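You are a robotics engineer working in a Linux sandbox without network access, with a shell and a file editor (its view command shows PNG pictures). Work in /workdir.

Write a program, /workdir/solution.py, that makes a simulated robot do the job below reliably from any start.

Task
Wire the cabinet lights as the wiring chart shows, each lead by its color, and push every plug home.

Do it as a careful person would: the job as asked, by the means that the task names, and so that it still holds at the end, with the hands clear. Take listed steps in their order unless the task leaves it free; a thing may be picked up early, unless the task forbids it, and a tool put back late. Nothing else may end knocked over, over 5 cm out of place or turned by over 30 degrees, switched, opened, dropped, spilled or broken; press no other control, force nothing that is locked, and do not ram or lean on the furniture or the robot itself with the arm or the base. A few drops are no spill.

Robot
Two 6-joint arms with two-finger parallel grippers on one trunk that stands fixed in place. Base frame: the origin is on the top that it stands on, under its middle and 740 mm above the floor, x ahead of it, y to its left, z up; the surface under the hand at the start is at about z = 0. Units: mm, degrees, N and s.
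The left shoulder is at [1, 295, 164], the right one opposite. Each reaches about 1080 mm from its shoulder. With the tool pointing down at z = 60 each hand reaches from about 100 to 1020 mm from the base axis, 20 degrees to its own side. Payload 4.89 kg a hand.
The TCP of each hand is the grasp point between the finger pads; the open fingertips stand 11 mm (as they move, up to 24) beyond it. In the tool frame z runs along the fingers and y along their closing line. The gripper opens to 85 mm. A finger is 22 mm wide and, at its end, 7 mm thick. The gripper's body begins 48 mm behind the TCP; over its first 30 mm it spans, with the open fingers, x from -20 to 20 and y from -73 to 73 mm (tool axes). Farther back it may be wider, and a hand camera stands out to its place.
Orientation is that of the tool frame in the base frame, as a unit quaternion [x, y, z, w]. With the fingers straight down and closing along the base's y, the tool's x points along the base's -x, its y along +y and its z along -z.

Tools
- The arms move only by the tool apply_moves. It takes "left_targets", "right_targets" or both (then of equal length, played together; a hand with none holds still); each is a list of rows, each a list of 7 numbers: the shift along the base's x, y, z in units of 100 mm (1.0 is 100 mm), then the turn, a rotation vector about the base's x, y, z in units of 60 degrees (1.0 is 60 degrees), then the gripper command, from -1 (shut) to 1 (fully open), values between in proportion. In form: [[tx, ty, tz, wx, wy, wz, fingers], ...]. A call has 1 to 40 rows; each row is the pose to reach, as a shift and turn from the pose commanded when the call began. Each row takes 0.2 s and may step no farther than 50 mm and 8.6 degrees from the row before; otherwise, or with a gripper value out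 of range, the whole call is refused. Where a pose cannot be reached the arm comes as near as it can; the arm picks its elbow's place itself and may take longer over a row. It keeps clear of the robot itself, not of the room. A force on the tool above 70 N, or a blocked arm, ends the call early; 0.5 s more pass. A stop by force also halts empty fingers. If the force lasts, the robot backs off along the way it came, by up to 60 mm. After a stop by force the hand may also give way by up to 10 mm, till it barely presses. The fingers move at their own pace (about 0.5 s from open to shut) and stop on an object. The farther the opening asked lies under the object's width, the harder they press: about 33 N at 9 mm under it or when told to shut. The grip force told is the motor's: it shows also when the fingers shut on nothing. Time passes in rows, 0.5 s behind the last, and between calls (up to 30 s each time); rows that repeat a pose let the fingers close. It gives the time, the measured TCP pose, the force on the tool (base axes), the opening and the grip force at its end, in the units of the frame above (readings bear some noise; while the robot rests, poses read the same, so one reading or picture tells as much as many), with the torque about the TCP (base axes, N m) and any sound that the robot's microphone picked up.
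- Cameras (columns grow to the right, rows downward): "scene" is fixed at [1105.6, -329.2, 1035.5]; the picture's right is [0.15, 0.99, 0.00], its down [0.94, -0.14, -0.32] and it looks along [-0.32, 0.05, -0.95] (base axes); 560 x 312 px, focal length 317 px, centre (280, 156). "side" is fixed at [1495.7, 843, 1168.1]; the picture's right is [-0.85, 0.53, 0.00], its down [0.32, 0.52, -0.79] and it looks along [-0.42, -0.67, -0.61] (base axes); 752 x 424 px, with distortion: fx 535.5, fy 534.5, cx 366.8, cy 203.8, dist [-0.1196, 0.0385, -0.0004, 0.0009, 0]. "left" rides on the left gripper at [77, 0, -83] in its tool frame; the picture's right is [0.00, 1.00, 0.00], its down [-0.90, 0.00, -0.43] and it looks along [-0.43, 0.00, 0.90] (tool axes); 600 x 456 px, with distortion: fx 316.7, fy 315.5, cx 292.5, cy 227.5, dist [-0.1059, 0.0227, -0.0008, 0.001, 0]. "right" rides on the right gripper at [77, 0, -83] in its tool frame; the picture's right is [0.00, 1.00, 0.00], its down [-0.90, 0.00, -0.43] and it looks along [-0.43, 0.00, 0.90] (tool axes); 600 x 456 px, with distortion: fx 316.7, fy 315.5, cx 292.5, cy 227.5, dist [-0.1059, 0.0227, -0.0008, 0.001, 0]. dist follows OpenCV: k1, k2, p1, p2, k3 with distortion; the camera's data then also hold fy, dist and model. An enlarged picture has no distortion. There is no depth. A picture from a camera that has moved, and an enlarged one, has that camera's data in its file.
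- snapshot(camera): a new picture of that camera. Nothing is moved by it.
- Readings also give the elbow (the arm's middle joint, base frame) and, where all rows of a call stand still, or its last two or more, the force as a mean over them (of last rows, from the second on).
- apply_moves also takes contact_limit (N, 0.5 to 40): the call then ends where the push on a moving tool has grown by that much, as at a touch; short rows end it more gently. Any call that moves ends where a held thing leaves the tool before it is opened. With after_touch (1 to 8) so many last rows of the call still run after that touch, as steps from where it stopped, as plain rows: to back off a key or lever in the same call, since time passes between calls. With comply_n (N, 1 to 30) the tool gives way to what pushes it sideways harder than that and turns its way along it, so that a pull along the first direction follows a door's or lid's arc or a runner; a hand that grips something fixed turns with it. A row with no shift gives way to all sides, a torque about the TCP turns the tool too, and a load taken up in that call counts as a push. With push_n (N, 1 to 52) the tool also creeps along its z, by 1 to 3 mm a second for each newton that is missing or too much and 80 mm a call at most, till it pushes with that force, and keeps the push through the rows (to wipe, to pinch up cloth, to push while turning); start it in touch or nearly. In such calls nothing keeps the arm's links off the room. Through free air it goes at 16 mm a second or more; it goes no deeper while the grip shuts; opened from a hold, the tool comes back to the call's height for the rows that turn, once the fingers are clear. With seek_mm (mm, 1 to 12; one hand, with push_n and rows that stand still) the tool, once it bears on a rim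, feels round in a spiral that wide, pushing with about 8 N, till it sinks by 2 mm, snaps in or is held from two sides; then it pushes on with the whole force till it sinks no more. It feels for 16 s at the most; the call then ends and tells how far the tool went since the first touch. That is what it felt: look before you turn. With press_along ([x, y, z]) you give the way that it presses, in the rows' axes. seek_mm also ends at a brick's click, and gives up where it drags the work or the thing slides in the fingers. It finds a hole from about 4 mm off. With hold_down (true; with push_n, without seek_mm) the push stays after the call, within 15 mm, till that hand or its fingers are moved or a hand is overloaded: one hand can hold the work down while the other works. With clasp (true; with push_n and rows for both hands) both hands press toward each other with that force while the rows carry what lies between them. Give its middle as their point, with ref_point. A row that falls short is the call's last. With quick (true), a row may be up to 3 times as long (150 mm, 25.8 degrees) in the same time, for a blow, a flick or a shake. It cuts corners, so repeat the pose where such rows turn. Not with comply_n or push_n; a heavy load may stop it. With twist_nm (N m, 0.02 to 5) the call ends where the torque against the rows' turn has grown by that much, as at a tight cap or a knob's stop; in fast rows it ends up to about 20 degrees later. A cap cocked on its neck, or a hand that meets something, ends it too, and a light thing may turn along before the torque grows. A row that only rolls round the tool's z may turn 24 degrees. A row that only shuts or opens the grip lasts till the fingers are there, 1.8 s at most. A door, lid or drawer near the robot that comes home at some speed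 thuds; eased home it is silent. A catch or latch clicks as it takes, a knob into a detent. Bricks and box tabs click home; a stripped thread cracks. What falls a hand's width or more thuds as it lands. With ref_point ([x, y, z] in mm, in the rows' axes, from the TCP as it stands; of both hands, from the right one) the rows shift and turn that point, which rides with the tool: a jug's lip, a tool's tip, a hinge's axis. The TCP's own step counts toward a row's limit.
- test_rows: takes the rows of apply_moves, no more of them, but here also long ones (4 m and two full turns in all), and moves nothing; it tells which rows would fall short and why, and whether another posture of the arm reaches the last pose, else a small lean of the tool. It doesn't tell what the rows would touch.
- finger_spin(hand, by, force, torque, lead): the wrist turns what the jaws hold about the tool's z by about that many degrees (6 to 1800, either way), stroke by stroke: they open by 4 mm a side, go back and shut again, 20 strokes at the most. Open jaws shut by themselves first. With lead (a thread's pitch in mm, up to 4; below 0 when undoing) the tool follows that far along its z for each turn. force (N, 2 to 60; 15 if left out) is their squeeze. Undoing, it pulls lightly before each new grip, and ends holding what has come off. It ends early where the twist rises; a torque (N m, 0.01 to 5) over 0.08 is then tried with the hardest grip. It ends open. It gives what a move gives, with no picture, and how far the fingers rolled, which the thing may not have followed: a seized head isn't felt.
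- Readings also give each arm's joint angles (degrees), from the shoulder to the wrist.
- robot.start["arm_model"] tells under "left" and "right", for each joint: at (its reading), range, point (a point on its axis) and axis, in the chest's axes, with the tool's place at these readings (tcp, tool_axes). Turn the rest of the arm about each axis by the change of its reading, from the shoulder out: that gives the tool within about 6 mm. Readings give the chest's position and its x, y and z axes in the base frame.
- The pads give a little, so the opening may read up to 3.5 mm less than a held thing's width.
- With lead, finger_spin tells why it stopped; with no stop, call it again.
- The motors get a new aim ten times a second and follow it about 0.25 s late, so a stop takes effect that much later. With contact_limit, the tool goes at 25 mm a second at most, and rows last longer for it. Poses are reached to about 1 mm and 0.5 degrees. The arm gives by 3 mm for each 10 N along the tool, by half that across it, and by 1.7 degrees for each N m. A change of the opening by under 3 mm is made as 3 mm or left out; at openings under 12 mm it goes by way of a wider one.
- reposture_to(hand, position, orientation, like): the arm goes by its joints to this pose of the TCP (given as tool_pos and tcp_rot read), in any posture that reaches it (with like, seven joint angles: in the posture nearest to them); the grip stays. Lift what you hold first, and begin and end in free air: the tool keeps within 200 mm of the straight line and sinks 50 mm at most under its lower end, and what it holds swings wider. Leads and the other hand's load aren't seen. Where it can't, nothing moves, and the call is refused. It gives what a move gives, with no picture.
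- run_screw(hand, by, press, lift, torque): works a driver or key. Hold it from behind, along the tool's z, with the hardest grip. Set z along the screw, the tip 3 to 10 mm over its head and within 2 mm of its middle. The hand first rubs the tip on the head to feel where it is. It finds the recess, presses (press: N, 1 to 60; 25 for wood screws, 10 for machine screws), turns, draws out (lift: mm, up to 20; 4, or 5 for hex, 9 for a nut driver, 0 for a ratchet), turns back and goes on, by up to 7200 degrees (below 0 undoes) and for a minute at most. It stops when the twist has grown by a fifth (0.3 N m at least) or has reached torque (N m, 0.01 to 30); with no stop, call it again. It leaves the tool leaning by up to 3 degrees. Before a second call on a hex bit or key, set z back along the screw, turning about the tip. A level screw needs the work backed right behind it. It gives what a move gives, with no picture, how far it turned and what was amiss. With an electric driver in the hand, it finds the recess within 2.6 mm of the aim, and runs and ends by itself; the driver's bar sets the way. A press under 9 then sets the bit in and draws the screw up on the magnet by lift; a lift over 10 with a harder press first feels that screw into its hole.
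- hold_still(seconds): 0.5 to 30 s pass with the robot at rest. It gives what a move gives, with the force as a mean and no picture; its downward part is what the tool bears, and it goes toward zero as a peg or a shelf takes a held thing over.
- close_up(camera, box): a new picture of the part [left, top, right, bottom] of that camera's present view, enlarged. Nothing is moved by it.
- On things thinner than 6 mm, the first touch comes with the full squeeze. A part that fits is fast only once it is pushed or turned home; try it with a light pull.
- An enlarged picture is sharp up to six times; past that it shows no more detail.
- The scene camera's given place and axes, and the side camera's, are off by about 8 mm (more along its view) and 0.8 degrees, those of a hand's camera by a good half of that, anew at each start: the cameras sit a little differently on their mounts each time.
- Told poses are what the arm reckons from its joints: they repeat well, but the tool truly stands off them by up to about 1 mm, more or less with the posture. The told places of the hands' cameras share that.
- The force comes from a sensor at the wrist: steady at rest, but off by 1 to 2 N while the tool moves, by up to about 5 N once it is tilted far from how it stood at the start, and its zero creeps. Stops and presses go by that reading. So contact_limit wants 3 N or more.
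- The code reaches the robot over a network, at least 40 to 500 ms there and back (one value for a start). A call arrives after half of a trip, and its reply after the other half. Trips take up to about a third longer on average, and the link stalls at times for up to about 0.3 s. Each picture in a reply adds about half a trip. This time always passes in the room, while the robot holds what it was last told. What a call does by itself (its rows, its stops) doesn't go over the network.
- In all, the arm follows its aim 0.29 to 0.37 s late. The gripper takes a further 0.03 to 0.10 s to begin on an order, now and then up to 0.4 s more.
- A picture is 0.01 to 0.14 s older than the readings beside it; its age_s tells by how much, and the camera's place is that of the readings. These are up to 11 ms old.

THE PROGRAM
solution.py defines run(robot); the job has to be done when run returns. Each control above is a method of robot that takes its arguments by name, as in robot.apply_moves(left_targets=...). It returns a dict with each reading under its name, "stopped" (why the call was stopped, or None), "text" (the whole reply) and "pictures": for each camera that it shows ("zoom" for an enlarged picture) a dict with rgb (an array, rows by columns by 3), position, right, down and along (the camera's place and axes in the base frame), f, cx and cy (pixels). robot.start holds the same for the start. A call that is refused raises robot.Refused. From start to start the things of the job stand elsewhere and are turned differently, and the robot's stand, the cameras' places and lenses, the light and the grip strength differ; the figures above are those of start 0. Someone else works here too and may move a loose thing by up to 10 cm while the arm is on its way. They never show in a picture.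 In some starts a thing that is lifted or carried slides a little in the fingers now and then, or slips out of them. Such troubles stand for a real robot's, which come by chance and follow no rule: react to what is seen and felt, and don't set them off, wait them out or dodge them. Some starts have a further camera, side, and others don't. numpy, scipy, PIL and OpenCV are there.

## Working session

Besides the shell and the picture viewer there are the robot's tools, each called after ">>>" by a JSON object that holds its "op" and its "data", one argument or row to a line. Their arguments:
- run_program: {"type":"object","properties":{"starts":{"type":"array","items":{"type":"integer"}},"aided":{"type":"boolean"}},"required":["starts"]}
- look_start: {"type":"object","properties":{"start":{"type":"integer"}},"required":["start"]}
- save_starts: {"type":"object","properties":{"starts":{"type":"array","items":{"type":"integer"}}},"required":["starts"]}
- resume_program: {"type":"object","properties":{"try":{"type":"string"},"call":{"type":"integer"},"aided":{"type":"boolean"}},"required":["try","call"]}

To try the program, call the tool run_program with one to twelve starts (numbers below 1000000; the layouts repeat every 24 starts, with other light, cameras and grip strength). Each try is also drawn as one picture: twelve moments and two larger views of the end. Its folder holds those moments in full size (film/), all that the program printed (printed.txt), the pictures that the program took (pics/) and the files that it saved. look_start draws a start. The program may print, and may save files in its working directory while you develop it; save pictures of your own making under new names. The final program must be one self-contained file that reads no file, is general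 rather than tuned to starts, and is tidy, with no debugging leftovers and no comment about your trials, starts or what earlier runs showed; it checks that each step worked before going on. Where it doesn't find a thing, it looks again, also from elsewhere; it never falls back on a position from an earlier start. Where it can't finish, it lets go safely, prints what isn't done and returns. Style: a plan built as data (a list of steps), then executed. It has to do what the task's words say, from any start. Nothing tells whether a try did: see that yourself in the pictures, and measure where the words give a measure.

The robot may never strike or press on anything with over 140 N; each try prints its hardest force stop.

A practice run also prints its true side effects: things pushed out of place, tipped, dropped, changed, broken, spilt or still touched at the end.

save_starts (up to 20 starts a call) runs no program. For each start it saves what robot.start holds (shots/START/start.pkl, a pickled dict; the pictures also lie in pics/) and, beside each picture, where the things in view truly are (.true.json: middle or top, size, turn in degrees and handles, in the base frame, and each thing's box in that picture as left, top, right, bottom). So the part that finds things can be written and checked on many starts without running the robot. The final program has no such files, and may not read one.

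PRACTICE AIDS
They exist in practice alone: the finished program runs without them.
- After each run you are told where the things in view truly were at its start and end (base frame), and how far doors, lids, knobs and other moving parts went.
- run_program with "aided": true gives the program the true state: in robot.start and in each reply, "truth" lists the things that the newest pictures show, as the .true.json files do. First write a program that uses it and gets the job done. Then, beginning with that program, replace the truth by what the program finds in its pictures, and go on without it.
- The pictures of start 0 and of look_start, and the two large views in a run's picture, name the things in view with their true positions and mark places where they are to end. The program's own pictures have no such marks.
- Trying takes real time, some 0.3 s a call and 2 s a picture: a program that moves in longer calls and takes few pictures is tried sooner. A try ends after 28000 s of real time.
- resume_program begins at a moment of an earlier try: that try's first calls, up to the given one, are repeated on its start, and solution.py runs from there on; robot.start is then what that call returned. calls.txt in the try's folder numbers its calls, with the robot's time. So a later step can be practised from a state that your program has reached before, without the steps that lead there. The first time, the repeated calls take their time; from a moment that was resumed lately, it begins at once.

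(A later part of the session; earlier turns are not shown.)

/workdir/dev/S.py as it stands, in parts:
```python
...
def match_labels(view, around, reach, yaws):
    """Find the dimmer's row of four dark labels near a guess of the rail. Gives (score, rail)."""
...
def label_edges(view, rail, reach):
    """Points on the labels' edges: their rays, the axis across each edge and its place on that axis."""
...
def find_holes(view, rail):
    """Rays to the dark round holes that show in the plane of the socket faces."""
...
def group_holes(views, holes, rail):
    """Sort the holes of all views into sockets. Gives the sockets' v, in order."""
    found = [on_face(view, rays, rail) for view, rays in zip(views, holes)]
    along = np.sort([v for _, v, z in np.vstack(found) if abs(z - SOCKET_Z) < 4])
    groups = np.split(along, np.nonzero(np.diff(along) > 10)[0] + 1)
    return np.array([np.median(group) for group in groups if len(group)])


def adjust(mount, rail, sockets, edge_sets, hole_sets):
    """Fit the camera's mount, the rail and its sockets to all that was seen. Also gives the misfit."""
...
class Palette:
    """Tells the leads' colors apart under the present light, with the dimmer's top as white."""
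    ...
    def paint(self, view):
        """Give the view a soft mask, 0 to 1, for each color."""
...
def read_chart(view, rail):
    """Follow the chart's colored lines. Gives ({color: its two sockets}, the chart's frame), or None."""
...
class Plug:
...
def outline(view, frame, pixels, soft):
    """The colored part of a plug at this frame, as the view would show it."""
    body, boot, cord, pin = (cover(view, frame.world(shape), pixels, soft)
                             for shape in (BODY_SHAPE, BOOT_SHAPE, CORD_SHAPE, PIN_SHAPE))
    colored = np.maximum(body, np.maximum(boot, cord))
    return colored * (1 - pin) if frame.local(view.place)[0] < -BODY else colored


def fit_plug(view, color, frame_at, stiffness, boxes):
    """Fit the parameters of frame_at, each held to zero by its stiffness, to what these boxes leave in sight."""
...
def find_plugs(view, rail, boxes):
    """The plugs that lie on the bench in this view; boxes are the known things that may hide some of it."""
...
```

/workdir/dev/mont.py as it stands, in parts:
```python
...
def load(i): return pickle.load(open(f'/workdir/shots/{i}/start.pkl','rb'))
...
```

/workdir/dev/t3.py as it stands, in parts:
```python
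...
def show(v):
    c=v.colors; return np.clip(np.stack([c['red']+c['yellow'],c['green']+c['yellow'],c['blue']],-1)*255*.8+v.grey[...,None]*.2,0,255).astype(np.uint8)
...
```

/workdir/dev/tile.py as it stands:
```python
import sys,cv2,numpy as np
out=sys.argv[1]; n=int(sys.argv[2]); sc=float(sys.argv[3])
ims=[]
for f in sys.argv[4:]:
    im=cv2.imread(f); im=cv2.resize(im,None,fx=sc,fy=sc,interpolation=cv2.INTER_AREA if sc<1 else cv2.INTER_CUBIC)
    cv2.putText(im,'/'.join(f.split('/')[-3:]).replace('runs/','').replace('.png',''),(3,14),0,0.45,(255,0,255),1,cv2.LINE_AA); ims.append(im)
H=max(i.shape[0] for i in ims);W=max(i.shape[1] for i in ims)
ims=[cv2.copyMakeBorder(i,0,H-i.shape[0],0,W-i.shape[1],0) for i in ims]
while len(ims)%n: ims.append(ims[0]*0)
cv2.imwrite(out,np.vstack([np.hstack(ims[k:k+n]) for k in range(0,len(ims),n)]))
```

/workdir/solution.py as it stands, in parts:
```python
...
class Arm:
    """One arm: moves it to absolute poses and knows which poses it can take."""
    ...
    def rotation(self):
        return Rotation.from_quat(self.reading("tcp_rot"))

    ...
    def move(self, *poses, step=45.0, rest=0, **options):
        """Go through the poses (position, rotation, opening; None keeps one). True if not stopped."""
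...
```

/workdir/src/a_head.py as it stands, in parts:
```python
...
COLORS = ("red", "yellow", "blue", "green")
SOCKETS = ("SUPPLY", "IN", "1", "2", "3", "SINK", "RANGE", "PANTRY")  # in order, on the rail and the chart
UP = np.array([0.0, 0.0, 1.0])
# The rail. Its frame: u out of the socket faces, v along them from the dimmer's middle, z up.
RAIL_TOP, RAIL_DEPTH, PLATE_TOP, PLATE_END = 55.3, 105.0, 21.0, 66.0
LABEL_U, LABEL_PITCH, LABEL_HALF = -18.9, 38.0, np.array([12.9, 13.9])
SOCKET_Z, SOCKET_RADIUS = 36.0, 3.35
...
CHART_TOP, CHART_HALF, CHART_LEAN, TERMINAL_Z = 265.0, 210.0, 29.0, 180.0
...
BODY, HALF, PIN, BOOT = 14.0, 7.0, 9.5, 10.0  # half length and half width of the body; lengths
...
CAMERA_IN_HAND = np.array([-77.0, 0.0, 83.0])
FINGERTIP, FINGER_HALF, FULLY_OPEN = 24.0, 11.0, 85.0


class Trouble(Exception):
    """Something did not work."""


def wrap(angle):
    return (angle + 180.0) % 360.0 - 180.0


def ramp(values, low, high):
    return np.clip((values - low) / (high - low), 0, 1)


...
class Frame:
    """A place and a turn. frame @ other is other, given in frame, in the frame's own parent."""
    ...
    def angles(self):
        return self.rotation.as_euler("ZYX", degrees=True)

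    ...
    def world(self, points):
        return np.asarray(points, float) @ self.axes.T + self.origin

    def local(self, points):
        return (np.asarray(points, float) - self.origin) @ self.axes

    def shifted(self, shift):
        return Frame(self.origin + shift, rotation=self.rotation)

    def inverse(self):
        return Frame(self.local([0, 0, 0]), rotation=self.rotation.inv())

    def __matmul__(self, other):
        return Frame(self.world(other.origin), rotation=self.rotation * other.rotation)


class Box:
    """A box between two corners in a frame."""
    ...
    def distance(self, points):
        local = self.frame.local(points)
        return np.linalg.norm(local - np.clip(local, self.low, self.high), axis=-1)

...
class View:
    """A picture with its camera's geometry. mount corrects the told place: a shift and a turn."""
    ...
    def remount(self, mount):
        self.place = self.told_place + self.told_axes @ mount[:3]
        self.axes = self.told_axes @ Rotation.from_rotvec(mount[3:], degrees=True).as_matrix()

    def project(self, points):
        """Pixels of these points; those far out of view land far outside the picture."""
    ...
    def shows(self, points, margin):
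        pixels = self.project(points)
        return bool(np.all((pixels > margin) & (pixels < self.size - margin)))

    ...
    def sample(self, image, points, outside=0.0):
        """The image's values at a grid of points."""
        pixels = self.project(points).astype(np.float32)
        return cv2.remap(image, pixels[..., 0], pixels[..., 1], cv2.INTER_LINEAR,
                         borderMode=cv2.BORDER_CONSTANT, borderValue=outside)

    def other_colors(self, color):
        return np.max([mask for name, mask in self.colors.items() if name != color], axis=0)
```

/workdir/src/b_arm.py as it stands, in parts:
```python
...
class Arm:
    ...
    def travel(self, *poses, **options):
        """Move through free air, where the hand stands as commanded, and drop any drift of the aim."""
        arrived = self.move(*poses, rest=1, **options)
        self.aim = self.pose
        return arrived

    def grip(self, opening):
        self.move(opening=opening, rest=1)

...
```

```bash
cd /workdir && cat > src/f_bench.py <<'EOF'

# ---------------------------------------------------------------- what is known of the bench

class Bench:
    """Looks around with the hand's camera and keeps what it has found."""

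    def __init__(self, robot, arm):
        self.robot, self.arm, self.mount = robot, arm, np.zeros(6)
        self.rail = self.sockets = self.chart = self.wiring = self.palette = None
        self.loose = []  # the plugs last seen lying on the bench
        self.seated = {}  # socket: the color of the plug in it

    def allows(self, pose):
        """Whether the arm reaches this pose and stays clear of the chart."""
        spheres = self.arm.spheres(pose)
        if spheres is None:
            return False
        return self.chart is None or bool(np.all(self.chart.distance(spheres[:, :3]) > spheres[:, 3] + 8))

    def within_reach(self, pose):
        """The pose, drawn toward the shoulder as far as is needed."""
        inward = (self.arm.shoulder - pose.origin) * [1, 1, 0]
        for shift in range(0, 250, 10):
            nearer = pose.shifted(inward * shift / np.linalg.norm(inward))
            if self.allows(nearer):
                return nearer
        raise Trouble("a pose is out of reach")

    def picture(self, box=None):
        if box is None:
            view = View(self.robot.snapshot(camera=self.arm.side)["pictures"][self.arm.side], self.mount)
        else:
            view = View(self.robot.close_up(camera=self.arm.side, box=box)["pictures"]["zoom"], self.mount)
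        return self.palette.paint(view) if self.palette else view

    def look(self, place, yaw=0.0, pitch=0.0):
        """Take a picture with the camera at, or near, this place in the rail's frame."""
        self.arm.travel(self.within_reach(self.rail @ Frame(place, yaw, pitch) @ Frame(-CAMERA_IN_HAND)), opening=FULLY_OPEN)
        return self.picture()

    def survey(self):
        """Find the rail, calibrate the camera on its labels, read the chart and measure the sockets."""
        views = [self.find_rail(), self.look([-120, 30, 430], pitch=30), self.look([-40, 0, 230])]
        edges = self.labels_in(views)
        if len(edges) < 2:
            edges += self.labels_in([self.look([-40, v, 300]) for v in (-70, 70)])
        if len(edges) < 2:
            raise Trouble("the dimmer's labels can't be made out")
        self.mount, self.rail, _, _ = adjust(self.mount, self.rail, [], edges, [])
        for view in views:
            view.remount(self.mount)
        self.palette = Palette(views[0], self.rail)
        self.find_wiring(self.palette.paint(views[1]))
        self.find_sockets([view for view, _ in edges])

    def find_rail(self):
        for ahead, left in ((620, -20), (580, 200), (580, -240), (760, -20), (480, -20)):
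            spot = (self.arm.shoulder + [ahead, left, 0]) * [1, 1, 0]
            self.arm.travel(Frame(spot + SAFE_Z * UP), opening=FULLY_OPEN)
            view = self.picture()
            score, self.rail = match_labels(view, Frame(spot + [20, 0, 0]), (200, 300), np.arange(-24, 25, 2))
            note("rail", score, self.rail.origin, self.rail.yaw)  #DEBUG
            if score > 0.6:
                return view
        raise Trouble("the rail isn't found")

    def labels_in(self, views):
        """(view, its label edges) for the views that show the labels."""
        found = []
        for view in views:
            view.remount(self.mount)
            score, rail = match_labels(view, self.rail, (25, 25), (-2, 0, 2))
            edges = label_edges(view, rail, 3) if score > 0.55 else None
            found += [(view, edges)] if edges else []
        return found

    def find_wiring(self, view):
        reading = read_chart(view, self.rail)
        for place in ([-120, -60, 450], [-120, 120, 450], [-60, 30, 480], [-170, 30, 480]):
            reading = reading or read_chart(self.look(place, pitch=30), self.rail)
        if reading is None:
            raise Trouble("the chart can't be read")
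        self.wiring, top = reading
        length = CHART_TOP / np.cos(np.radians(CHART_LEAN))
        self.chart = Box(top @ Frame(CHART_TOP * UP, pitch=-CHART_LEAN), [-4, -CHART_HALF, -length], [0, CHART_HALF, 0])
        note("chart", self.wiring, top.origin, top.yaw)  #DEBUG

    def find_sockets(self, label_views):
        """Look back at the socket faces, from more places if not all holes show."""
        views, holes = [], []
        for places in (([120, -40, 200], [120, 110, 200], [120, 350, 175]),
                       ([110, -110, 170], [110, 40, 170], [110, 230, 170], [110, 400, 170])):
            views += [self.look(place, yaw=-140, pitch=-20) for place in places]
            holes += [find_holes(view, self.rail) for view in views[len(holes):]]
            sockets = group_holes(views, holes, self.rail)
            note("holes", [len(h) for h in holes], sockets)  #DEBUG
            if len(sockets) == len(SOCKETS) and np.abs(sockets[1:5] - (np.arange(4) - 1.5) * LABEL_PITCH).max() < 5:
                break
        else:
            raise Trouble("not all sockets are found")
        edges = self.labels_in(label_views + views[1:2])
        self.mount, self.rail, self.sockets, misfit = adjust(self.mount, self.rail, sockets, edges, list(zip(views, holes)))
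        note("adjusted", self.mount, self.rail.origin, self.rail.yaw, self.sockets, misfit, len(edges))  #DEBUG
        if misfit > 0.6:
            raise Trouble("the views of the rail don't agree")

    def seat(self, socket, out=0.0):
        """The frame of a plug that stands so far out from its home in this socket."""
        return self.rail @ Frame([BODY + out, self.sockets[socket], SOCKET_Z])

    def fixtures(self):
        """Boxes around the rail's plate, its devices and the chart."""
        first, last = self.sockets[0], self.sockets[-1]
        return [Box(self.rail, [-RAIL_DEPTH, first - PLATE_END, 0], [-2, last + PLATE_END, PLATE_TOP]),
                Box(self.rail, [-RAIL_DEPTH, first - DEVICE_END, 0], [0, last + DEVICE_END, RAIL_TOP]), self.chart]

    def obstacles(self, target):
        """Boxes, down to the bench, around all that the fingers must miss on their way to a plug."""
        frames = [plug.frame for plug in self.loose if 10 < plug.distance(target) < 150] + [self.seat(s) for s in self.seated]
        parts = ((-BODY - PIN, -BODY, 3), (-BODY, BODY, HALF), (BODY, BODY + BOOT, 4))
        return self.fixtures() + [Box(frame, [front, -half, -frame.origin[2]], [rear, half, half])
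                                  for frame in frames for front, rear, half in parts]

    def note_plugs(self, view):
        """Bring the list of loose plugs up to date with a view."""
        seated = [Box(self.seat(s), [-BODY, -HALF - 2, -HALF], [BODY + BOOT, HALF + 2, HALF]) for s in self.seated]
        found = find_plugs(view, self.rail, self.fixtures() + seated)

        def outdated(plug):
            plain = view.shows(plug.frame.origin, 60) and view.project(plug.frame.origin)[1] < 0.55 * view.size[1]
            return plain or any(other.color == plug.color and plug.distance(other) < 20 for other in found)

        self.loose = found + [plug for plug in self.loose if not outdated(plug)]
        note_plugs(self, found)  #DEBUG
        return found

    def lead(self, color):
        """The best finds for the loose plugs of a lead, in order along the rail; None unless all are there."""
        count = 2 - list(self.seated.values()).count(color)
        plugs = sorted((plug for plug in self.loose if plug.color == color and plug.match > 0.7), key=lambda plug: -plug.match)
        return sorted(plugs[:count], key=lambda plug: self.rail.local(plug.frame.origin)[1]) if len(plugs) >= count else None

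    def scan(self, colors):
        """Look from one place after another until the loose plugs of these colors are found."""
        first, last, here = self.sockets[0], self.sockets[-1], self.rail.local(self.arm.pose.origin)[1]
        rounds = ([(-30, first + 120, 380), (-50, last + 40, 380)],
                  [(50, v, 280) for v in np.linspace(first - 40, last + 120, 4)],
                  [(-130, last + 170, 340), (-60, first - 120, 340)],
                  [(-10, v, 230) for v in np.linspace(first - 20, last + 150, 6)])
        for places in rounds:
            for place in sorted(places, key=lambda place: abs(place[1] - here)):
                if all(self.lead(color) is not None for color in colors):
                    return
                self.note_plugs(self.look(place))

    def gaps(self):
        """How far each seated plug stands out from home, as seen from above; None where it is gone."""
        gaps = {}
        for group in np.split(np.arange(len(SOCKETS)), [5]):
            view = self.look([25, self.sockets[group[[0, -1]]].mean(), 200])
            for socket in set(group.tolist()) & set(self.seated):
                home = self.seat(socket)
                plug = fit_plug(view, self.seated[socket], lambda x: home @ Frame([x[0], x[1], 0]), [0, 0.1], self.fixtures())
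                out, aside, _ = home.local(plug.frame.origin)
                note("inspect", socket, round(out, 2), round(aside, 2), round(plug.match, 2))  #DEBUG
                gaps[socket] = out if plug.match > 0.62 and abs(aside) < 3 and out < PIN + 2 else None
        return gaps

EOF
cat > src/g_grasp.py <<'EOF'

# ---------------------------------------------------------------- choosing a grasp

@dataclass(frozen=True)
class Grasp:
    """How the hand takes a lying plug."""

    back: float = 3.0  # where it grips, behind the body's middle; far back it takes the boot or the cord
    yaw: float = 0.0
    pitch: float = 0.0
    roll: float = 0.0
    opening: float = 24.0
    entry: float = 0.0  # it comes down so far along the plug and slides in, which brushes a cord off it
    tips: float = 2.0  # the fingertips' height over the bench

    def hand(self, along=0.0):
        """The hand in the plug's frame."""
        pitch, roll = np.radians([self.pitch, self.roll])
        corner = FINGER_HALF * abs(np.sin(pitch)) + (self.opening / 2 + 7) * abs(np.sin(roll))
        height = FINGERTIP + (self.tips - HALF + corner) / (np.cos(pitch) * np.cos(roll))
        return Frame([self.back + along, 0, 0], self.yaw, self.pitch, self.roll) @ Frame(height * UP)


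def finger_points(opening):
    """Points all over both fingers and their links, in the hand's frame."""
    thickness = ((-24, 7), (-18, 7), (-14, 13), (-2, 13), (10, 14), (18, 27), (26, 32), (36, 42), (48, 55))
    return np.array([[x, side * (opening / 2 + y), z] for z, thick in thickness for y in np.linspace(0, thick, 4)
                     for x in np.linspace(-FINGER_HALF, FINGER_HALF, 5) for side in (1, -1)])


def clearance(hand, opening, boxes):
    points = hand.world(finger_points(opening))
    return min(box.distance(points).min() for box in boxes)


def can_insert(held):
    """Whether a plug that has this frame in the hand is gripped well and can go home ahead of the fingers."""
    yaw, pitch, roll = held.angles
    device = Box(Frame([-BODY, 0, -SOCKET_Z]), [-RAIL_DEPTH, -200, 0], [0, 200, RAIL_TOP])
    firm = held.origin[2] > -FINGERTIP - 2 and abs(held.inverse().world([0, 0, -19])[0]) < 11
    return firm and abs(yaw) < 5 and abs(pitch) < 20 and abs(roll) < 4 and clearance(held.inverse(), 2 * HALF, [device]) > 1.0


class Cords:
    """The cords that a view from above shows around a lying plug."""

    def __init__(self, view, plug):
        self.x, self.y = np.mgrid[-70:101, -30:31]
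        flat, top = (plug.frame.world(np.stack([self.x, self.y, 0 * self.x + z], axis=-1)) for z in (-2, HALF))
        own = np.abs(self.y) < np.where(np.abs(self.x) < BODY + 4, HALF + 2.5, HALF)
        self.beside = (view.sample(view.other_colors(None), flat) > 0.6) & ~own
        self.across = (view.sample(view.other_colors(plug.color), top) > 0.6) & (np.abs(self.y) < HALF)

    def between(self, front, rear):
        """The area of cord that lies across the plug's line in this stretch."""
        stretch = (self.x >= front) & (self.x <= rear)
        sides = [np.sum(self.beside & stretch & (side * self.y > 0) & (side * self.y < 14)) for side in (1, -1)]
        return np.sum(self.across & stretch) + min(sides)

    def underfoot(self, front, rear, opening):
        """The area of cord that the fingers would sweep over in this stretch."""
        return np.sum(self.beside & (self.x >= front) & (self.x <= rear) & (np.abs(self.y) < opening / 2 + 10))


def choose_grasp(plug, cords, bench, failed):
    """The plainest grasp that the arm reaches, that misses all obstacles and that differs from the failed ones."""
    yaw = 0.0 if abs(plug.frame.yaw) <= YAW_LIMIT else 180.0
    leans = [(pitch, 0) for pitch in (0, -8, 8, -16, 16, -24, 24)] + list(product((0, -12, 12), (-10, 10)))
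    options, reach = [], FINGER_HALF + 2
    for (pitch, roll), back in product(leans, (3, 6, 12, -5, 27, 38)):
        plain = Grasp(back, yaw, pitch, roll)
        if not bench.allows(plug.frame @ plain.hand()):
            continue
        cost = 0.3 * (abs(back - 3) + abs(pitch) + abs(roll)) + (0 if can_insert(plain.hand().inverse()) else 15)
        for entry, opening in product((0, 20, -20, 30, -30, 42, -42), (24, 19)):
            front, rear = back + min(entry, 0) - reach, back + max(entry, 0) + reach
            tips = 1.0 if back > BODY else 4.5 if cords.underfoot(front, rear, opening) > 4 else 2.0
            grasp = Grasp(back, yaw, pitch, roll, opening, entry, tips)
            tangle = min(cords.between(back + entry - reach, back + entry + reach), 60)
            repeats = sum(abs(back + entry - other.back - other.entry) < 10 for other in failed)
            options.append((cost + 0.1 * abs(entry) + 0.5 * (24 - opening) + 0.5 * tangle + 6 * repeats, grasp))
    options.sort(key=lambda option: option[0])
    boxes = bench.obstacles(plug)
    for margin, tolerance in ((2.5, 12), (0.8, np.inf)):
        for cost, grasp in options:
            if cost > options[0][0] + tolerance:
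                break
            poses = [plug.frame @ grasp.hand(along) for along in {grasp.entry, grasp.entry / 2, 0}]
            if all(clearance(pose, grasp.opening, boxes) > margin for pose in poses) and all(
                    bench.allows(pose.shifted(LIFT * UP)) for pose in poses):
                return grasp
    raise Trouble("there is no way to grip the plug")

EOF
cat > src/h_job.py <<'EOF'

# ---------------------------------------------------------------- the plan

@dataclass(frozen=True)
class Step:
    """Push a plug of this lead home in this socket."""

    color: str
    socket: int

    def __str__(self):
        return f"{self.color} lead into {SOCKETS[self.socket]}"


def build_plan(bench):
    """The steps, ordered so that no lead crosses itself and few plugs get buried under what is wired before them."""
    steps, spots, spans = [], [], []
    for color, sockets in bench.wiring.items():
        ends = bench.sockets[sockets]
        plugs = bench.lead(color)
        lying = [bench.rail.local(plug.frame.origin)[:2] for plug in plugs] if plugs else [(150, v) for v in ends]
        first, second = (0, 1) if ends.sum() < lying[0][1] + lying[1][1] else (1, 0)
        steps += [Step(color, sockets[first]), Step(color, sockets[second])]
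        spots += [lying[first], lying[second]]
        spans += [sorted([ends[first], lying[second][1]]), ends]

    def buries(early, late):
        u, v = spots[late]
        below = ramp(-u, -130, -50) * np.exp(-((v - bench.sockets[steps[early].socket]) / 32) ** 2)
        return 3 * below + 0.3 * (early // 2 != late // 2 and spans[early][0] < v < spans[early][1])

    costs = np.array([[buries(early, late) for late in range(len(steps))] for early in range(len(steps))])

    def cost(order):
        return np.triu(costs[np.ix_(order, order)], 1).sum() + 0.2 * np.count_nonzero(np.diff(np.array(order) // 2))

    orders = (order for order in permutations(range(len(steps)))
              if all(order.index(k) < order.index(k + 1) for k in range(0, len(steps), 2)))
    return [steps[k] for k in min(orders, key=cost)]


# ---------------------------------------------------------------- carrying it out

class Job:
    """Carries out steps with the right hand."""

    def __init__(self, robot):
        self.arm = Arm(robot, "right")
        self.bench = Bench(robot, self.arm)
        self.held = None  # while the hand holds a plug, its frame in the hand
        self.grasp, self.failed = None, {}

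    def execute(self, plan):
        """Do the steps, look the work over and go back to whatever isn't done. Gives the steps left."""
        left = plan
        for _ in range(ROUNDS):
            for step in left:
                for _ in range(TRIES):
                    if self.attempt(self.wire, step):
                        break
            left = self.inspect(plan)
            if not left:
                break
        return left

    def attempt(self, action, step):
        try:
            note("=====", action.__name__, step)  #DEBUG
            action(step)
            return True
        except Trouble as trouble:
            print(f"{step}: {trouble}")
            note("TROUBLE", trouble)  #DEBUG
            self.let_go(step)
            return False

    def inspect(self, plan):
        """Look at all seated plugs and push any that stands out once more. Gives the steps that aren't done."""
        gaps = self.bench.gaps()
        for step in plan:
            if step.socket not in gaps:
                continue
            if gaps[step.socket] is None:
                print(f"{step}: the plug has come out")
                del self.bench.seated[step.socket]
            elif gaps[step.socket] > 1.6:
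                self.attempt(lambda step: self.push_again(step, gaps[step.socket]), step)
        return [step for step in plan if step.socket not in self.bench.seated]

    def wire(self, step):
        plug, view = self.find(step)
        self.pick(step, plug, Cords(view, plug))
        if not can_insert(self.held):
            raise Trouble("the plug has to be gripped anew, in a better place")
        self.carry(self.bench.seat(step.socket, READY))
        self.measure(step)
        self.push_home(step)

    def find(self, step):
        """Look closely at the plug for this step. Gives the plug and the view."""
        bench = self.bench
        for _ in range(4):
            bench.scan([step.color])
            plugs = bench.lead(step.color) or [plug for plug in bench.loose if plug.color == step.color][:1]
            if not plugs:
                break
            plug = plugs[0 if step.socket == bench.wiring[step.color][0] else -1]
            above = bench.rail.inverse() @ plug.frame
            yaw = above.yaw if abs(above.yaw) <= YAW_LIMIT else wrap(above.yaw + 180)
            place = Frame(above.origin, yaw).world([-35, 0, 210])
            view = bench.look([max(place[0], min(above.origin[0], 10)), *place[1:]], yaw)
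            for seen in bench.note_plugs(view):
                if seen.color == step.color and seen.distance(plug) < 25:
                    return seen, view
            bench.loose = [other for other in bench.loose if other is not plug]
        raise Trouble("the plug isn't found")

    def pick(self, step, plug, cords):
        arm, failed = self.arm, self.failed.setdefault(step, [])
        self.grasp = grasp = choose_grasp(plug, cords, self.bench, failed)
        note(grasp, "plug", self.bench.rail.local(plug.frame.origin), plug.frame.yaw)  #DEBUG
        failed.append(grasp)
        entry, pose = plug.frame @ grasp.hand(grasp.entry), plug.frame @ grasp.hand()
        if not arm.travel(entry.shifted(LIFT * UP), opening=grasp.opening):
            raise Trouble("the hand didn't get over the plug")
        if not arm.move(entry, contact_limit=5):
            landed = arm.pose.origin[2] - entry.origin[2]
            if landed > 3.0:
                raise Trouble("the fingers met something on the way down")
            pose = pose.shifted((max(landed, 0) + 0.7) * UP)
            arm.move(Frame(entry.origin, rotation=entry.rotation).shifted((max(landed, 0) + 0.7) * UP))
        if grasp.entry and not arm.move(pose, contact_limit=5):
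            raise Trouble("the fingers met something beside the plug")
        arm.grip(0)
        low, high = (2 * HALF - 1.6, 2 * HALF + 1.3) if grasp.back < BODY else (1.0, 10.0)
        if not low < arm.opening < high:
            raise Trouble(f"the fingers shut to {arm.opening:.1f} mm")
        failed.pop()
        self.held = pose.inverse() @ plug.frame
        self.bench.loose = [other for other in self.bench.loose if other is not plug]
        if grasp.back > BODY or cords.between(-BODY - PIN - 3, grasp.back + max(grasp.entry, 0) + FINGER_HALF) > 10:
            self.tow(self.bench.within_reach(pose.shifted(plug.frame.axes @ [30, 0, 2])))

    def tow(self, *poses):
        """Move with the plug in the hand, heedful of its cord."""
        arrived = self.arm.travel(*poses, contact_limit=7)
        if self.arm.opening < (2 * HALF - 3 if self.grasp.back < BODY else 1.0):
            self.held = None
            raise Trouble("the plug slipped out")
        if not arrived:
            raise Trouble("the lead is caught")

    def carry(self, goal):
        """Bring the held plug to a frame, on a lane in front of the rail."""
        rail, hand = self.bench.rail, self.held.inverse()
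        start, end = rail.inverse() @ self.arm.aim @ self.held, rail.inverse() @ goal
        (u, v, _), (goal_u, goal_v, _) = start.origin, end.origin
        path = [Frame([u, v, CARRY_Z], rotation=start.rotation)]
        if u < LANE:
            path.append(Frame([LANE, v, CARRY_Z], rotation=start.rotation))
        path += [Frame([max(goal_u, LANE), goal_v, CARRY_Z], rotation=end.rotation)]
        self.tow(*[self.bench.within_reach(rail @ frame @ hand) for frame in path], goal @ hand)

    def measure(self, step):
        """See how the plug sits in the fingers."""
        hand, held = self.arm.pose, self.held
        view = self.bench.picture(IN_HAND_BOX)
        pads = [Box(hand, [-FINGER_HALF, min(ys), -FINGERTIP], [FINGER_HALF, max(ys), 20])
                for ys in ((HALF - 0.7, 22), (0.7 - HALF, -22))]
        plug = fit_plug(view, step.color, lambda x: hand @ held @ Frame(x[:3], pitch=3 * x[3]), [0.15, 0.15, 0.3, 0.5],
                        pads + self.bench.fixtures())
        measured = hand.inverse() @ plug.frame
        note_held(self, view, hand, held, plug)  #DEBUG
        if plug.match < 0.7 or not can_insert(measured):
            raise Trouble("the plug has shifted in the fingers")
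        self.held = measured

    def hand_at(self, step, out):
        return self.bench.seat(step.socket, out) @ self.held.inverse()

    def gap(self, step):
        """How far the held plug stands out from home."""
        return self.bench.seat(step.socket).local(self.arm.pose.world(self.held.origin))[0]

    def push_home(self, step):
        """Lead the pin into the socket, feeling for the hole if it meets the rim, and seat the plug."""
        arm = self.arm
        arm.move(self.hand_at(step, PIN + 5), self.hand_at(step, 3), contact_limit=13)
        if self.gap(step) > PIN - 2.0:
            note("seek", self.gap(step))  #DEBUG
            arm.move(arm.pose, rest=2, push_n=10, seek_mm=6, press_along=(-self.bench.rail.axes[:, 0]).tolist())
            arm.aim = arm.pose
            if self.gap(step) > PIN - 2.0:
                raise Trouble("the pin didn't find the socket")
            self.held = self.bench.seat(step.socket, self.gap(step)).inverse().__matmul__(arm.pose).inverse()
        self.press(step)

    def press(self, step):
        """Push the plug, whose pin is in its socket, until it snaps home; then leave it."""
        arm, snapped = self.arm, "snap" in self.arm.heard
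        for depth in (6, 9):
            arm.move(self.hand_at(step, -depth), contact_limit=30)
            snapped = snapped or "snap" in arm.heard
            note("pressed", depth, round(self.gap(step), 2), snapped)  #DEBUG
            if snapped:
                break
        if self.gap(step) > (3.0 if snapped else 1.2) or arm.opening < 2 * HALF - 3:
            raise Trouble("the plug didn't go home")
        self.bench.seated[step.socket] = step.color
        arm.move(self.hand_at(step, self.gap(step) - 0.5))
        self.release()

    def push_again(self, step, gap):
        """Grip a plug that stands out of its socket and seat it."""
        self.grasp = Grasp(back=4, opening=22)
        pose = self.bench.seat(step.socket, gap) @ self.grasp.hand()
        self.arm.travel(pose.shifted(40 * UP), opening=self.grasp.opening)
        if not self.arm.move(pose, contact_limit=5):
            raise Trouble("the fingers met something on the way down")
        self.arm.grip(0)
        self.held = self.grasp.hand().inverse()
        del self.bench.seated[step.socket]
        self.press(step)

    def release(self):
        """Open the fingers a little and rise clear of everything."""
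        self.arm.grip(22)
        self.held = None
        pose = self.arm.pose
        up = pose.shifted(max(CLEAR_Z - pose.origin[2], 0) * UP)
        self.arm.travel(pose.shifted(min(25, up.origin[2] - pose.origin[2]) * UP), self.bench.within_reach(up))

    def let_go(self, step):
        """Lay a held plug down where it is easy to take again, and take the hand away."""
        if self.held is not None and self.arm.opening > 1.0:
            if self.gap(step) < READY - 3 and self.arm.pose.world(self.held.origin)[2] > SOCKET_Z - 10:
                self.arm.move(self.arm.pose.shifted(self.bench.rail.axes[:, 0] * READY), contact_limit=20)
            try:
                self.carry(self.free_spot(step).shifted(12 * UP))
            except Trouble as trouble:
                print(f"{step}: {trouble}")
        if self.held is not None:
            down = self.grasp.hand().origin[2] + HALF + 0.5 - self.arm.aim.origin[2]
            self.arm.move(self.arm.aim.shifted(down * UP), contact_limit=4)
            self.bench.loose.append(Plug(step.color, self.arm.pose @ self.held, 0.9))
        self.release()

    def free_spot(self, step):
        """A frame on the bench for the held plug: in easy reach, clear of other plugs, pin toward the rail."""
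        bench, hand = self.bench, self.grasp.hand()
        now = bench.rail.inverse() @ self.arm.pose @ self.held
        heading = now.yaw if self.grasp.yaw else 0.0
        heading = np.sign(heading) * (185 - YAW_LIMIT)
        taken = [plug.frame.world([x, 0, 0]) for plug in bench.loose for x in (-20, 0, 30, 60)]
        taken += [bench.seat(socket, out).origin for socket in bench.seated for out in (0, 30, 60, 90)]
        spots = [bench.rail @ Frame([u, v, HALF], heading) for u in (65, 90, 115) for v in now.origin[1] + np.arange(-120, 121, 15)
                 if bench.sockets[0] < v < bench.sockets[-1] + 100]

        def cost(spot):
            room = min([np.linalg.norm((spot.origin - point)[:2]) for point in taken] + [55])
            ways = np.linalg.norm(spot.origin - [bench.rail.world(now.origin), bench.seat(step.socket).origin], axis=1)
            return 0.1 * ways.sum() - room

        for spot in sorted(spots, key=cost):
            if bench.allows((spot @ hand).shifted(LIFT * UP)) and bench.allows((spot @ Grasp().hand()).shifted(LIFT * UP)):
                return spot
        raise Trouble("there is no free spot for the plug")


def clear_the_way(robot, arm):
    """Raise both hands over all that stands on the bench, and draw the left one back to its own side."""
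    left = Arm(robot, "left")
    parked = Frame((left.shoulder + [340, -160, 0]) * [1, 1, 0] + (SAFE_Z + 60) * UP)
    left.travel(left.aim.shifted(max(parked.origin[2] - left.aim.origin[2], 0) * UP), parked)
    arm.travel(arm.aim.shifted(max(SAFE_Z - arm.aim.origin[2], 0) * UP))


def run(robot):
    begin(robot)  #DEBUG
    job = Job(robot)
    try:
        clear_the_way(robot, job.arm)
        job.bench.survey()
        job.bench.scan(COLORS)
        plan = build_plan(job.bench)
        print("Plan:", "; ".join(map(str, plan)))
        left = job.execute(plan)
        print("Not done: " + "; ".join(map(str, left)) if left else "All plugs are home.")
    except (Trouble, robot.Refused) as trouble:
        print(f"The wiring isn't finished: {trouble}")
        if job.held is not None:
            job.release()
    finish(job)  #DEBUG
EOF
python - <<'EOF'
s=open('/workdir/src/a_head.py').read()
s=s.replace("RAIL_TOP, RAIL_DEPTH, PLATE_TOP, PLATE_END = 55.3, 105.0, 21.0, 66.0","RAIL_TOP, RAIL_DEPTH, PLATE_TOP = 55.3, 105.0, 21.0\nPLATE_END, DEVICE_END = 66.0, 48.0  # how far the plate and the devices go on beyond the outer sockets")
s=s.replace('''FINGERTIP, FINGER_HALF, FULLY_OPEN = 24.0, 11.0, 85.0
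''','''FINGERTIP, FINGER_HALF, FULLY_OPEN = 24.0, 11.0, 85.0
YAW_LIMIT = 140.0  # the wrist turns so far either way, wherever the hand is
IN_HAND_BOX = [205, 180, 380, 340]  # the part of the hand's picture that shows a held plug

# The motions.
SAFE_Z, CLEAR_Z = 360.0, 115.0  # at these heights the hand passes over the chart, and over the rail
LIFT = 58.0  # from so high over a grasp the hand goes straight down
LANE, CARRY_Z = 75.0, 58.0  # a plug is carried so far in front of the rail, and so high
READY = 30.0  # so far out from home a plug is looked at before it goes in
TRIES, ROUNDS = 4, 3
''')
open('/workdir/src/a_head.py','w').write(s)
EOF
cat > dev/dbg.py <<'EOF'

# DEBUG helpers
import pickle, time
LOG = {"truth": [], "n": 0}
np.set_printoptions(suppress=True, precision=2, linewidth=200)


def note(*args):
    with open("log.txt", "a") as f:
        print(*args, file=f)


def begin(robot):
    for name in ("snapshot", "close_up", "apply_moves"):
        def wrapped(_f=getattr(robot, name), _name=name, **kw):
            r = _f(**kw)
            LOG["n"] += 1
            if _name != "apply_moves":
                LOG["truth"] = r.get("truth") or []
                note("  picture call", LOG["n"], _name)
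            return r
        setattr(robot, name, wrapped)


def log_move(a, goal, options):
    r = a.reply
    note("  #%d t" % LOG["n"], r["time_s"], a.side[0], "pos", a.pose.origin, a.pose.angles.round(1), "err", (a.pose.origin - goal.origin).round(1), "F", a.force, "open", a.opening,
         "j4", a.reading("joint angles")[3], options or "", a.heard, ("STOP " + r["stopped"]) if r["stopped"] else "")


def true_plug(color, frame):
    return min([t for t in LOG["truth"] if t["name"] == color + " plug"], key=lambda t: np.linalg.norm(frame.origin - t["centre"]), default=None)


def note_plugs(bench, found):
    out = []
    for p in found:
        t = true_plug(p.color, p.frame)
        e = "" if t is None else " e%s/%.0f" % (p.frame.local(t["centre"]).round(1), wrap(t["yaw"] - 90 - p.frame.yaw))
        out.append("%s%s/%.0f m%.2f%s" % (p.color[0], bench.rail.local(p.frame.origin)[:2].round(), p.frame.yaw, p.match, e))
    note("  plugs:", " | ".join(out))


def note_held(job, view, hand, held, plug):
    t = true_plug(plug.color, plug.frame)
    d = (hand @ held).inverse() @ plug.frame
    note("  held: nominal", held.origin, "shift", d.origin, "pitch %.1f match %.2f" % (d.angles[1], plug.match), "true", "" if t is None else (hand @ held).local(t["centre"]))
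    pickle.dump((view.rgb.astype(np.uint8), {k: v for k, v in view.__dict__.items() if k not in ("rgb", "grey", "colors")}, hand.origin, hand.rotation.as_quat(), held.origin, held.rotation.as_quat(), plug.color, t, job.bench.palette.__dict__),
                open("held_%03d.pkl" % LOG["n"], "wb"))
    pix = np.mgrid[0:view.size[0], 0:view.size[1]].reshape(2, -1).T
    drawn = outline(view, plug.frame, pix, 1.0).reshape(view.size).T
    im = np.hstack([view.rgb, np.repeat(view.colors[plug.color][..., None] * 255, 3, 2)]).astype(np.uint8).copy()
    cs, _ = cv2.findContours((drawn > 0.5).astype(np.uint8), cv2.RETR_LIST, cv2.CHAIN_APPROX_NONE)
    cv2.drawContours(im, cs, -1, (255, 0, 255), 1)
    cv2.drawContours(im, cs, -1, (255, 0, 255), 1, offset=(int(view.size[0]), 0))
    cv2.imwrite("held_%03d.jpg" % LOG["n"], im[:, :, ::-1])


def finish(job):
    note("end", job.arm.reply["time_s"])
    print("time", job.arm.reply["time_s"], "calls", LOG["n"])
EOF
cat > build.sh <<'EOF'
#!/bin/bash
cd /workdir
if [ "$1" = final ]; then cat src/*.py | grep -v '#DEBUG' > solution.py; else cat src/*.py dev/dbg.py > solution.py; fi
cat src/*.py | grep -v '#DEBUG' > dev/S.py
python -m py_compile solution.py && wc -l solution.py
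EOF
chmod +x build.sh; ./build.sh; python -m pyflakes solution.py 2>&1 | head
```

```text
1188 solution.py
python3.13: No module named pyflakes
```

```bash
cd /workdir/dev && python - <<'EOF'
import json,glob
for f in sorted(glob.glob('/workdir/shots/9/pics/*true.json'))[:2]:
    d=json.load(open(f)); 
    d=d if isinstance(d,list) else d.get('things',d)
    for t in d[:40]: print({k:v for k,v in t.items() if k!='box'}) if 'scene' in f or 'chart' in t['name'] else None
EOF
ls /workdir/shots/9/pics; cat g1.py g2.py
```

```text
{'name': 'wiring chart', 'centre': [576.0, -384.0, 133.0], 'size': [420.0, 188.0, 265.0], 'yaw': 89.0, 'tilt': 0, 'foot_top_z': [0.0, 265.0]}
{'name': 'wiring chart', 'centre': [576.0, -384.0, 133.0], 'size': [420.0, 188.0, 265.0], 'yaw': 89.0, 'tilt': 0, 'foot_top_z': [0.0, 265.0]}
000_left.json
000_left.png
000_left.true.json
000_right.json
000_right.png
000_right.true.json
000_scene.json
000_scene.png
000_scene.true.json
000_side.json
000_side.png
000_side.true.json
from cam import *
O=pickle.load(open('../runs/005_start0/out.pkl','rb'))
V={k:View(p) for k,p in O.items() if len(k)==3}
def tri(obs):
    A=np.zeros((3,3));b=np.zeros(3)
    for k,uv in obs:
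        d=V[k].ray(np.array(uv)/0.75); d/=np.linalg.norm(d); M=np.eye(3)-np.outer(d,d); A+=M;b+=M@V[k].c
    return np.linalg.solve(A,b)
print('sq2',tri([('v00',(213,124)),('v02',(1211-900,104)),('v07',(1460-1350,503-342)),('v10',(1079-900,906-684))]))
print('hole2',tri([('v10',(1076-900,875-684)),('v14',(1077-900,1286-1026)),('v13',(638-450,1238-1026)),('v07',(1492-1350,499-342))]))
from cam import *
O=pickle.load(open('../runs/005_start0/out.pkl','rb'))
V={k:View(p) for k,p in O.items() if len(k)==3}
def rect(v,z,res=0.5):
    G=grid([580,-700,z],[0,res,0],[res,0,0],int(620/res),int(140/res)); return v.sample(G)
cv2.imwrite('t.png',np.vstack([rect(V[k],45.4) for k in ['v00','v02','v04','v07','v10']])[:,:,::-1])
```

```bash
cd /workdir/dev && cat > truthlib.py <<'EOF'
import json,glob,pickle,numpy as np
def things(st):
    out=[]
    for f in sorted(glob.glob(f'/workdir/shots/{st}/pics/*true.json')):
        d=json.load(open(f)); d=d if isinstance(d,list) else d.get('things',d)
        for t in d:
            c=t.get('centre',t.get('top'))
            if not any(o['name']==t['name'] and o.get('centre',o.get('top'))==c for o in out): out.append(t)
    return out
EOF
python -c "
from truthlib import *
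for t in things(9): print({k:v for k,v in t.items() if k in('name','centre','top','size','yaw')})
"
```

```text
{'name': 'red light lead', 'centre': [1017.0, -550.0, 3.0]}
{'name': 'red plug', 'centre': [909.0, -605.0, 7.0], 'size': [14.0, 14.0, 48.0], 'yaw': 93.0}
{'name': 'red plug', 'centre': [904.0, -509.0, 7.0], 'size': [14.0, 14.0, 48.0], 'yaw': 93.0}
{'name': 'yellow light lead', 'centre': [932.0, -440.0, 3.0]}
{'name': 'yellow plug', 'centre': [816.0, -467.0, 7.0], 'size': [14.0, 14.0, 48.0], 'yaw': 80.0}
{'name': 'yellow plug', 'centre': [833.0, -373.0, 7.0], 'size': [14.0, 14.0, 48.0], 'yaw': 80.0}
{'name': 'blue light lead', 'centre': [1019.0, -221.0, 3.0]}
{'name': 'blue plug', 'centre': [915.0, -280.0, 7.0], 'size': [14.0, 14.0, 48.0], 'yaw': 96.0}
{'name': 'blue plug', 'centre': [904.0, -185.0, 7.0], 'size': [14.0, 14.0, 48.0], 'yaw': 96.0}
{'name': 'green light lead', 'centre': [851.0, 11.0, 3.0]}
{'name': 'green plug', 'centre': [734.0, -16.0, 7.0], 'size': [14.0, 14.0, 48.0], 'yaw': 79.0}
{'name': 'green plug', 'centre': [751.0, 78.0, 7.0], 'size': [14.0, 14.0, 48.0], 'yaw': 79.0}
{'name': 'wiring chart', 'centre': [576.0, -384.0, 133.0], 'size': [420.0, 188.0, 265.0], 'yaw': 89.0}
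```

>>> {"op": "run_program", "data": {
  "starts": [0],
  "aided": true
}}

```text
start 0: the program ran to its end; ended at 37 s after 22 calls; force stops 0; side effects: none; picture: runs/009_start0/film.png
truly, at the start (base frame, mm): red light lead middle [834.0, -633.0, 3.0]; red plug middle [714.0, -628.0, 7.0], turned 64.0 degrees; red plug middle [756.0, -542.0, 7.0], turned 64.0 degrees; yellow light lead middle [873.0, -419.0, 3.0]; yellow plug middle [754.0, -435.0, 7.0], turned 74.0 degrees; yellow plug middle [781.0, -342.0, 7.0], turned 74.0 degrees; blue light lead middle [916.0, -250.0, 3.0]; blue plug middle [798.0, -267.0, 7.0], turned 74.0 degrees; blue plug middle [824.0, -174.0, 7.0], turned 74.0 degrees; green light lead middle [844.0, 41.0, 3.0]; green plug middle [756.0, -38.0, 7.0], turned 109.0 degrees; green plug middle [723.0, 52.0, 7.0], turned 109.0 degrees; wiring chart middle [459.0, -456.0, 133.0], turned 86.0 degrees; contents label middle [660.0, 195.0, 75.0], turned 90.0 degrees; label feeder middle [634.0, 195.0, 38.0], turned 90.0 degrees; shelf pin tub middle [755.0, 135.0, 17.0], turned 90.0 degrees
truly, at the end (base frame, mm): red light lead middle [834.0, -633.0, 3.0]; red plug middle [714.0, -628.0, 7.0], turned 64.0 degrees; red plug middle [756.0, -542.0, 7.0], turned 64.0 degrees; yellow light lead middle [873.0, -419.0, 3.0]; yellow plug middle [754.0, -435.0, 7.0], turned 74.0 degrees; yellow plug middle [781.0, -342.0, 7.0], turned 74.0 degrees; blue light lead middle [916.0, -250.0, 3.0]; blue plug middle [798.0, -267.0, 7.0], turned 74.0 degrees; blue plug middle [824.0, -174.0, 7.0], turned 74.0 degrees; green light lead middle [844.0, 41.0, 3.0]; green plug middle [756.0, -38.0, 7.0], turned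 109.0 degrees; green plug middle [723.0, 52.0, 7.0], turned 109.0 degrees; shelf pin tub middle [755.0, 135.0, 17.0], turned 90.0 degrees; bumper box middle [830.0, 135.0, 10.0], turned 88.0 degrees; hinge box middle [905.0, 135.0, 20.0], turned 88.0 degrees; contents label middle [660.0, 195.0, 75.0], turned 90.0 degrees
The wiring isn't finished: not all sockets are found
time 36.4 calls 22
```

```bash
cd /workdir && cat runs/009_start0/log.txt | cut -c1-220; python dev/tile.py dev/t.png 4 0.7 $(ls runs/009_start0/pics/*_right.png | tail -8)
```

```text
  #1 t 2.9 l pos [399.1 259.4 419.4] [ 0.  -0.1 -0.1] err [-0.8 -0.6 -0.6] F [0.2 0.  0.1] open 85.1 j4 94.2   
  #2 t 4.5 r pos [ 536.9 -455.2  360. ] [-0.1  0.1  0.2] err [0.1 0.  0. ] F [ 0.   0.1 -0.3] open 85.1 j4 92.3   
  #3 t 6.6 r pos [ 679.5 -439.9  359.9] [-0.1 -0.1 -0.1] err [-0.4  0.1 -0.1] F [-0.7 -0.5  0.1] open 85.1 j4 70.3   
  picture call 4 snapshot
rail 0.7884820103645325 [ 684.9 -480.     0. ] 0.0
  #5 t 9.9 r pos [ 590.2 -449.8  320. ] [ 0.  30.3  0. ] err [0.1 0.2 0.4] F [0.1 0.  0.1] open 85.1 j4 64.7   
  picture call 6 snapshot
  #7 t 12.7 r pos [ 722.3 -480.2  146.7] [-0.1  0.   0.2] err [ 0.4 -0.2 -0.3] F [-0.4  0.3  0.5] open 85.1 j4 86.5   
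  picture call 8 snapshot
chart {'red': [0, 1], 'yellow': [2, 6], 'blue': [3, 5], 'green': [4, 7]} [ 405.68 -454.5     0.  ] -3.597821408355903
  #9 t 18.7 r pos [ 732.8 -583.2  147.8] [-140.1  -19.9   -0.1] err [-0.6 -0.6 -0.5] F [-0.3  0.5  0. ] open 85.1 j4 68.7   
  picture call 10 snapshot
  #11 t 21.5 r pos [ 734.  -431.8  148.4] [-140.  -20.   -0.] err [0.3 0.8 0.1] F [-0.4 -0.5 -0.3] open 85.1 j4 69.3   
  picture call 12 snapshot
  #13 t 24.5 r pos [ 733.9 -192.6  123.1] [-139.9  -20.1   -0.1] err [-0.2  0.  -0.2] F [-0.2 -0.5  0.1] open 85.1 j4 57.6   
  picture call 14 snapshot
holes [4, 5, 3] []
  #15 t 28.5 r pos [ 723.4 -652.8  119.2] [-140.1  -20.2    0. ] err [ 0.1 -0.2  0.9] F [-0.3  0.5  0.2] open 85.1 j4 70.2   
  picture call 16 snapshot
  #17 t 31.1 r pos [ 722.8 -502.2  117.7] [-140.1  -20.    -0. ] err [-0.7  0.4 -0.6] F [-0.5 -0.6  0.4] open 85.1 j4 74.8   
  picture call 18 snapshot
  #19 t 33.9 r pos [ 724.5 -312.5  118.1] [-140.1  -20.    -0. ] err [ 0.6  0.1 -0.2] F [ 0.2 -0.7  0.1] open 85.1 j4 69.7   
  picture call 20 snapshot
  #21 t 36.4 r pos [ 724.6 -143.   118.8] [-140.1  -20.1    0.1] err [ 0.5 -0.4  0.5] F [-0.2 -0.5  0.3] open 85.1 j4 54.9   
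  picture call 22 snapshot
holes [4, 5, 3, 2, 5, 3, 2] [-147.58]
end 36.4
```

View /workdir/dev/t.png

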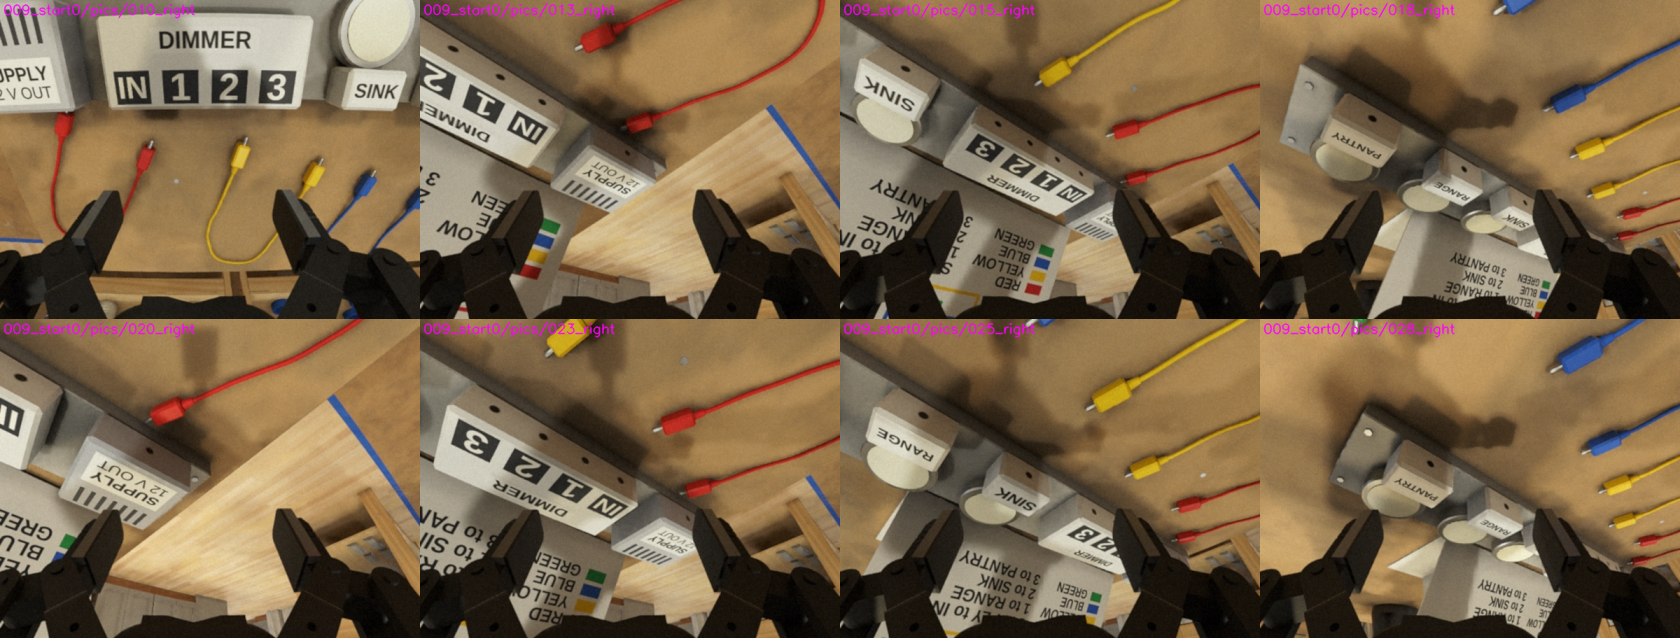

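```bash
cd /workdir && python - <<'EOF'
s=open('src/f_bench.py').read()
old=s[s.index("    def find_sockets"):s.index("    def seat(")]
new='''    def find_sockets(self, views):
        """Look back at the socket faces, from more places if not all holes show."""
        sides = []
        for places in (([120, -40, 200], [120, 110, 200], [120, 350, 175]),
                       ([110, -110, 170], [110, 40, 170], [110, 230, 170], [110, 400, 170])):
            sides += [self.look(place, yaw=-140, pitch=-20) for place in places]
            self.calibrate(views + sides)
            holes = [find_holes(view, self.rail) for view in sides]
            sockets = group_holes(sides, holes, self.rail)
            note("holes", [len(h) for h in holes], sockets)  #DEBUG
            if len(sockets) == len(SOCKETS) and np.abs(sockets[1:5] - (np.arange(4) - 1.5) * LABEL_PITCH).max() < 5:
                self.sockets = self.calibrate(views + sides, sockets, list(zip(sides, holes)))
                return
        raise Trouble("not all sockets are found")

'''
s=s.replace(old,new)
old=s[s.index("    def labels_in"):s.index("    def find_wiring")]
new='''    def calibrate(self, views, sockets=(), holes=()):
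        """Fit the camera's mount and the rail to the labels in these views, and to any holes. Gives the sockets."""
        labelled = []
        for view in views:
            score, rail = match_labels(view, self.rail, (25, 25), (-2, 0, 2))
            edges = label_edges(view, rail, 3) if score > 0.55 else None
            labelled += [(view, edges)] if edges else []
        if not labelled:
            raise Trouble("the dimmer's labels can't be made out")
        self.mount, self.rail, sockets, misfit = adjust(self.mount, self.rail, sockets, labelled, holes)
        note("adjusted", self.mount, self.rail.origin, round(self.rail.yaw, 2), sockets, round(misfit, 2), len(labelled))  #DEBUG
        if misfit > 0.8:
            raise Trouble("the views of the rail don't agree")
        for view in views:
            view.remount(self.mount)
        return sockets

'''
s=s.replace(old,new)
old=s[s.index("        edges = self.labels_in(views)"):s.index("    def find_rail")]
new='''        self.calibrate(views)
        self.palette = Palette(views[0], self.rail)
        self.find_wiring(self.palette.paint(views[1]))
        self.find_sockets(views)

'''
s=s.replace(old,new)
open('src/f_bench.py','w').write(s)
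EOF
./build.sh
```

```text
1184 solution.py
```

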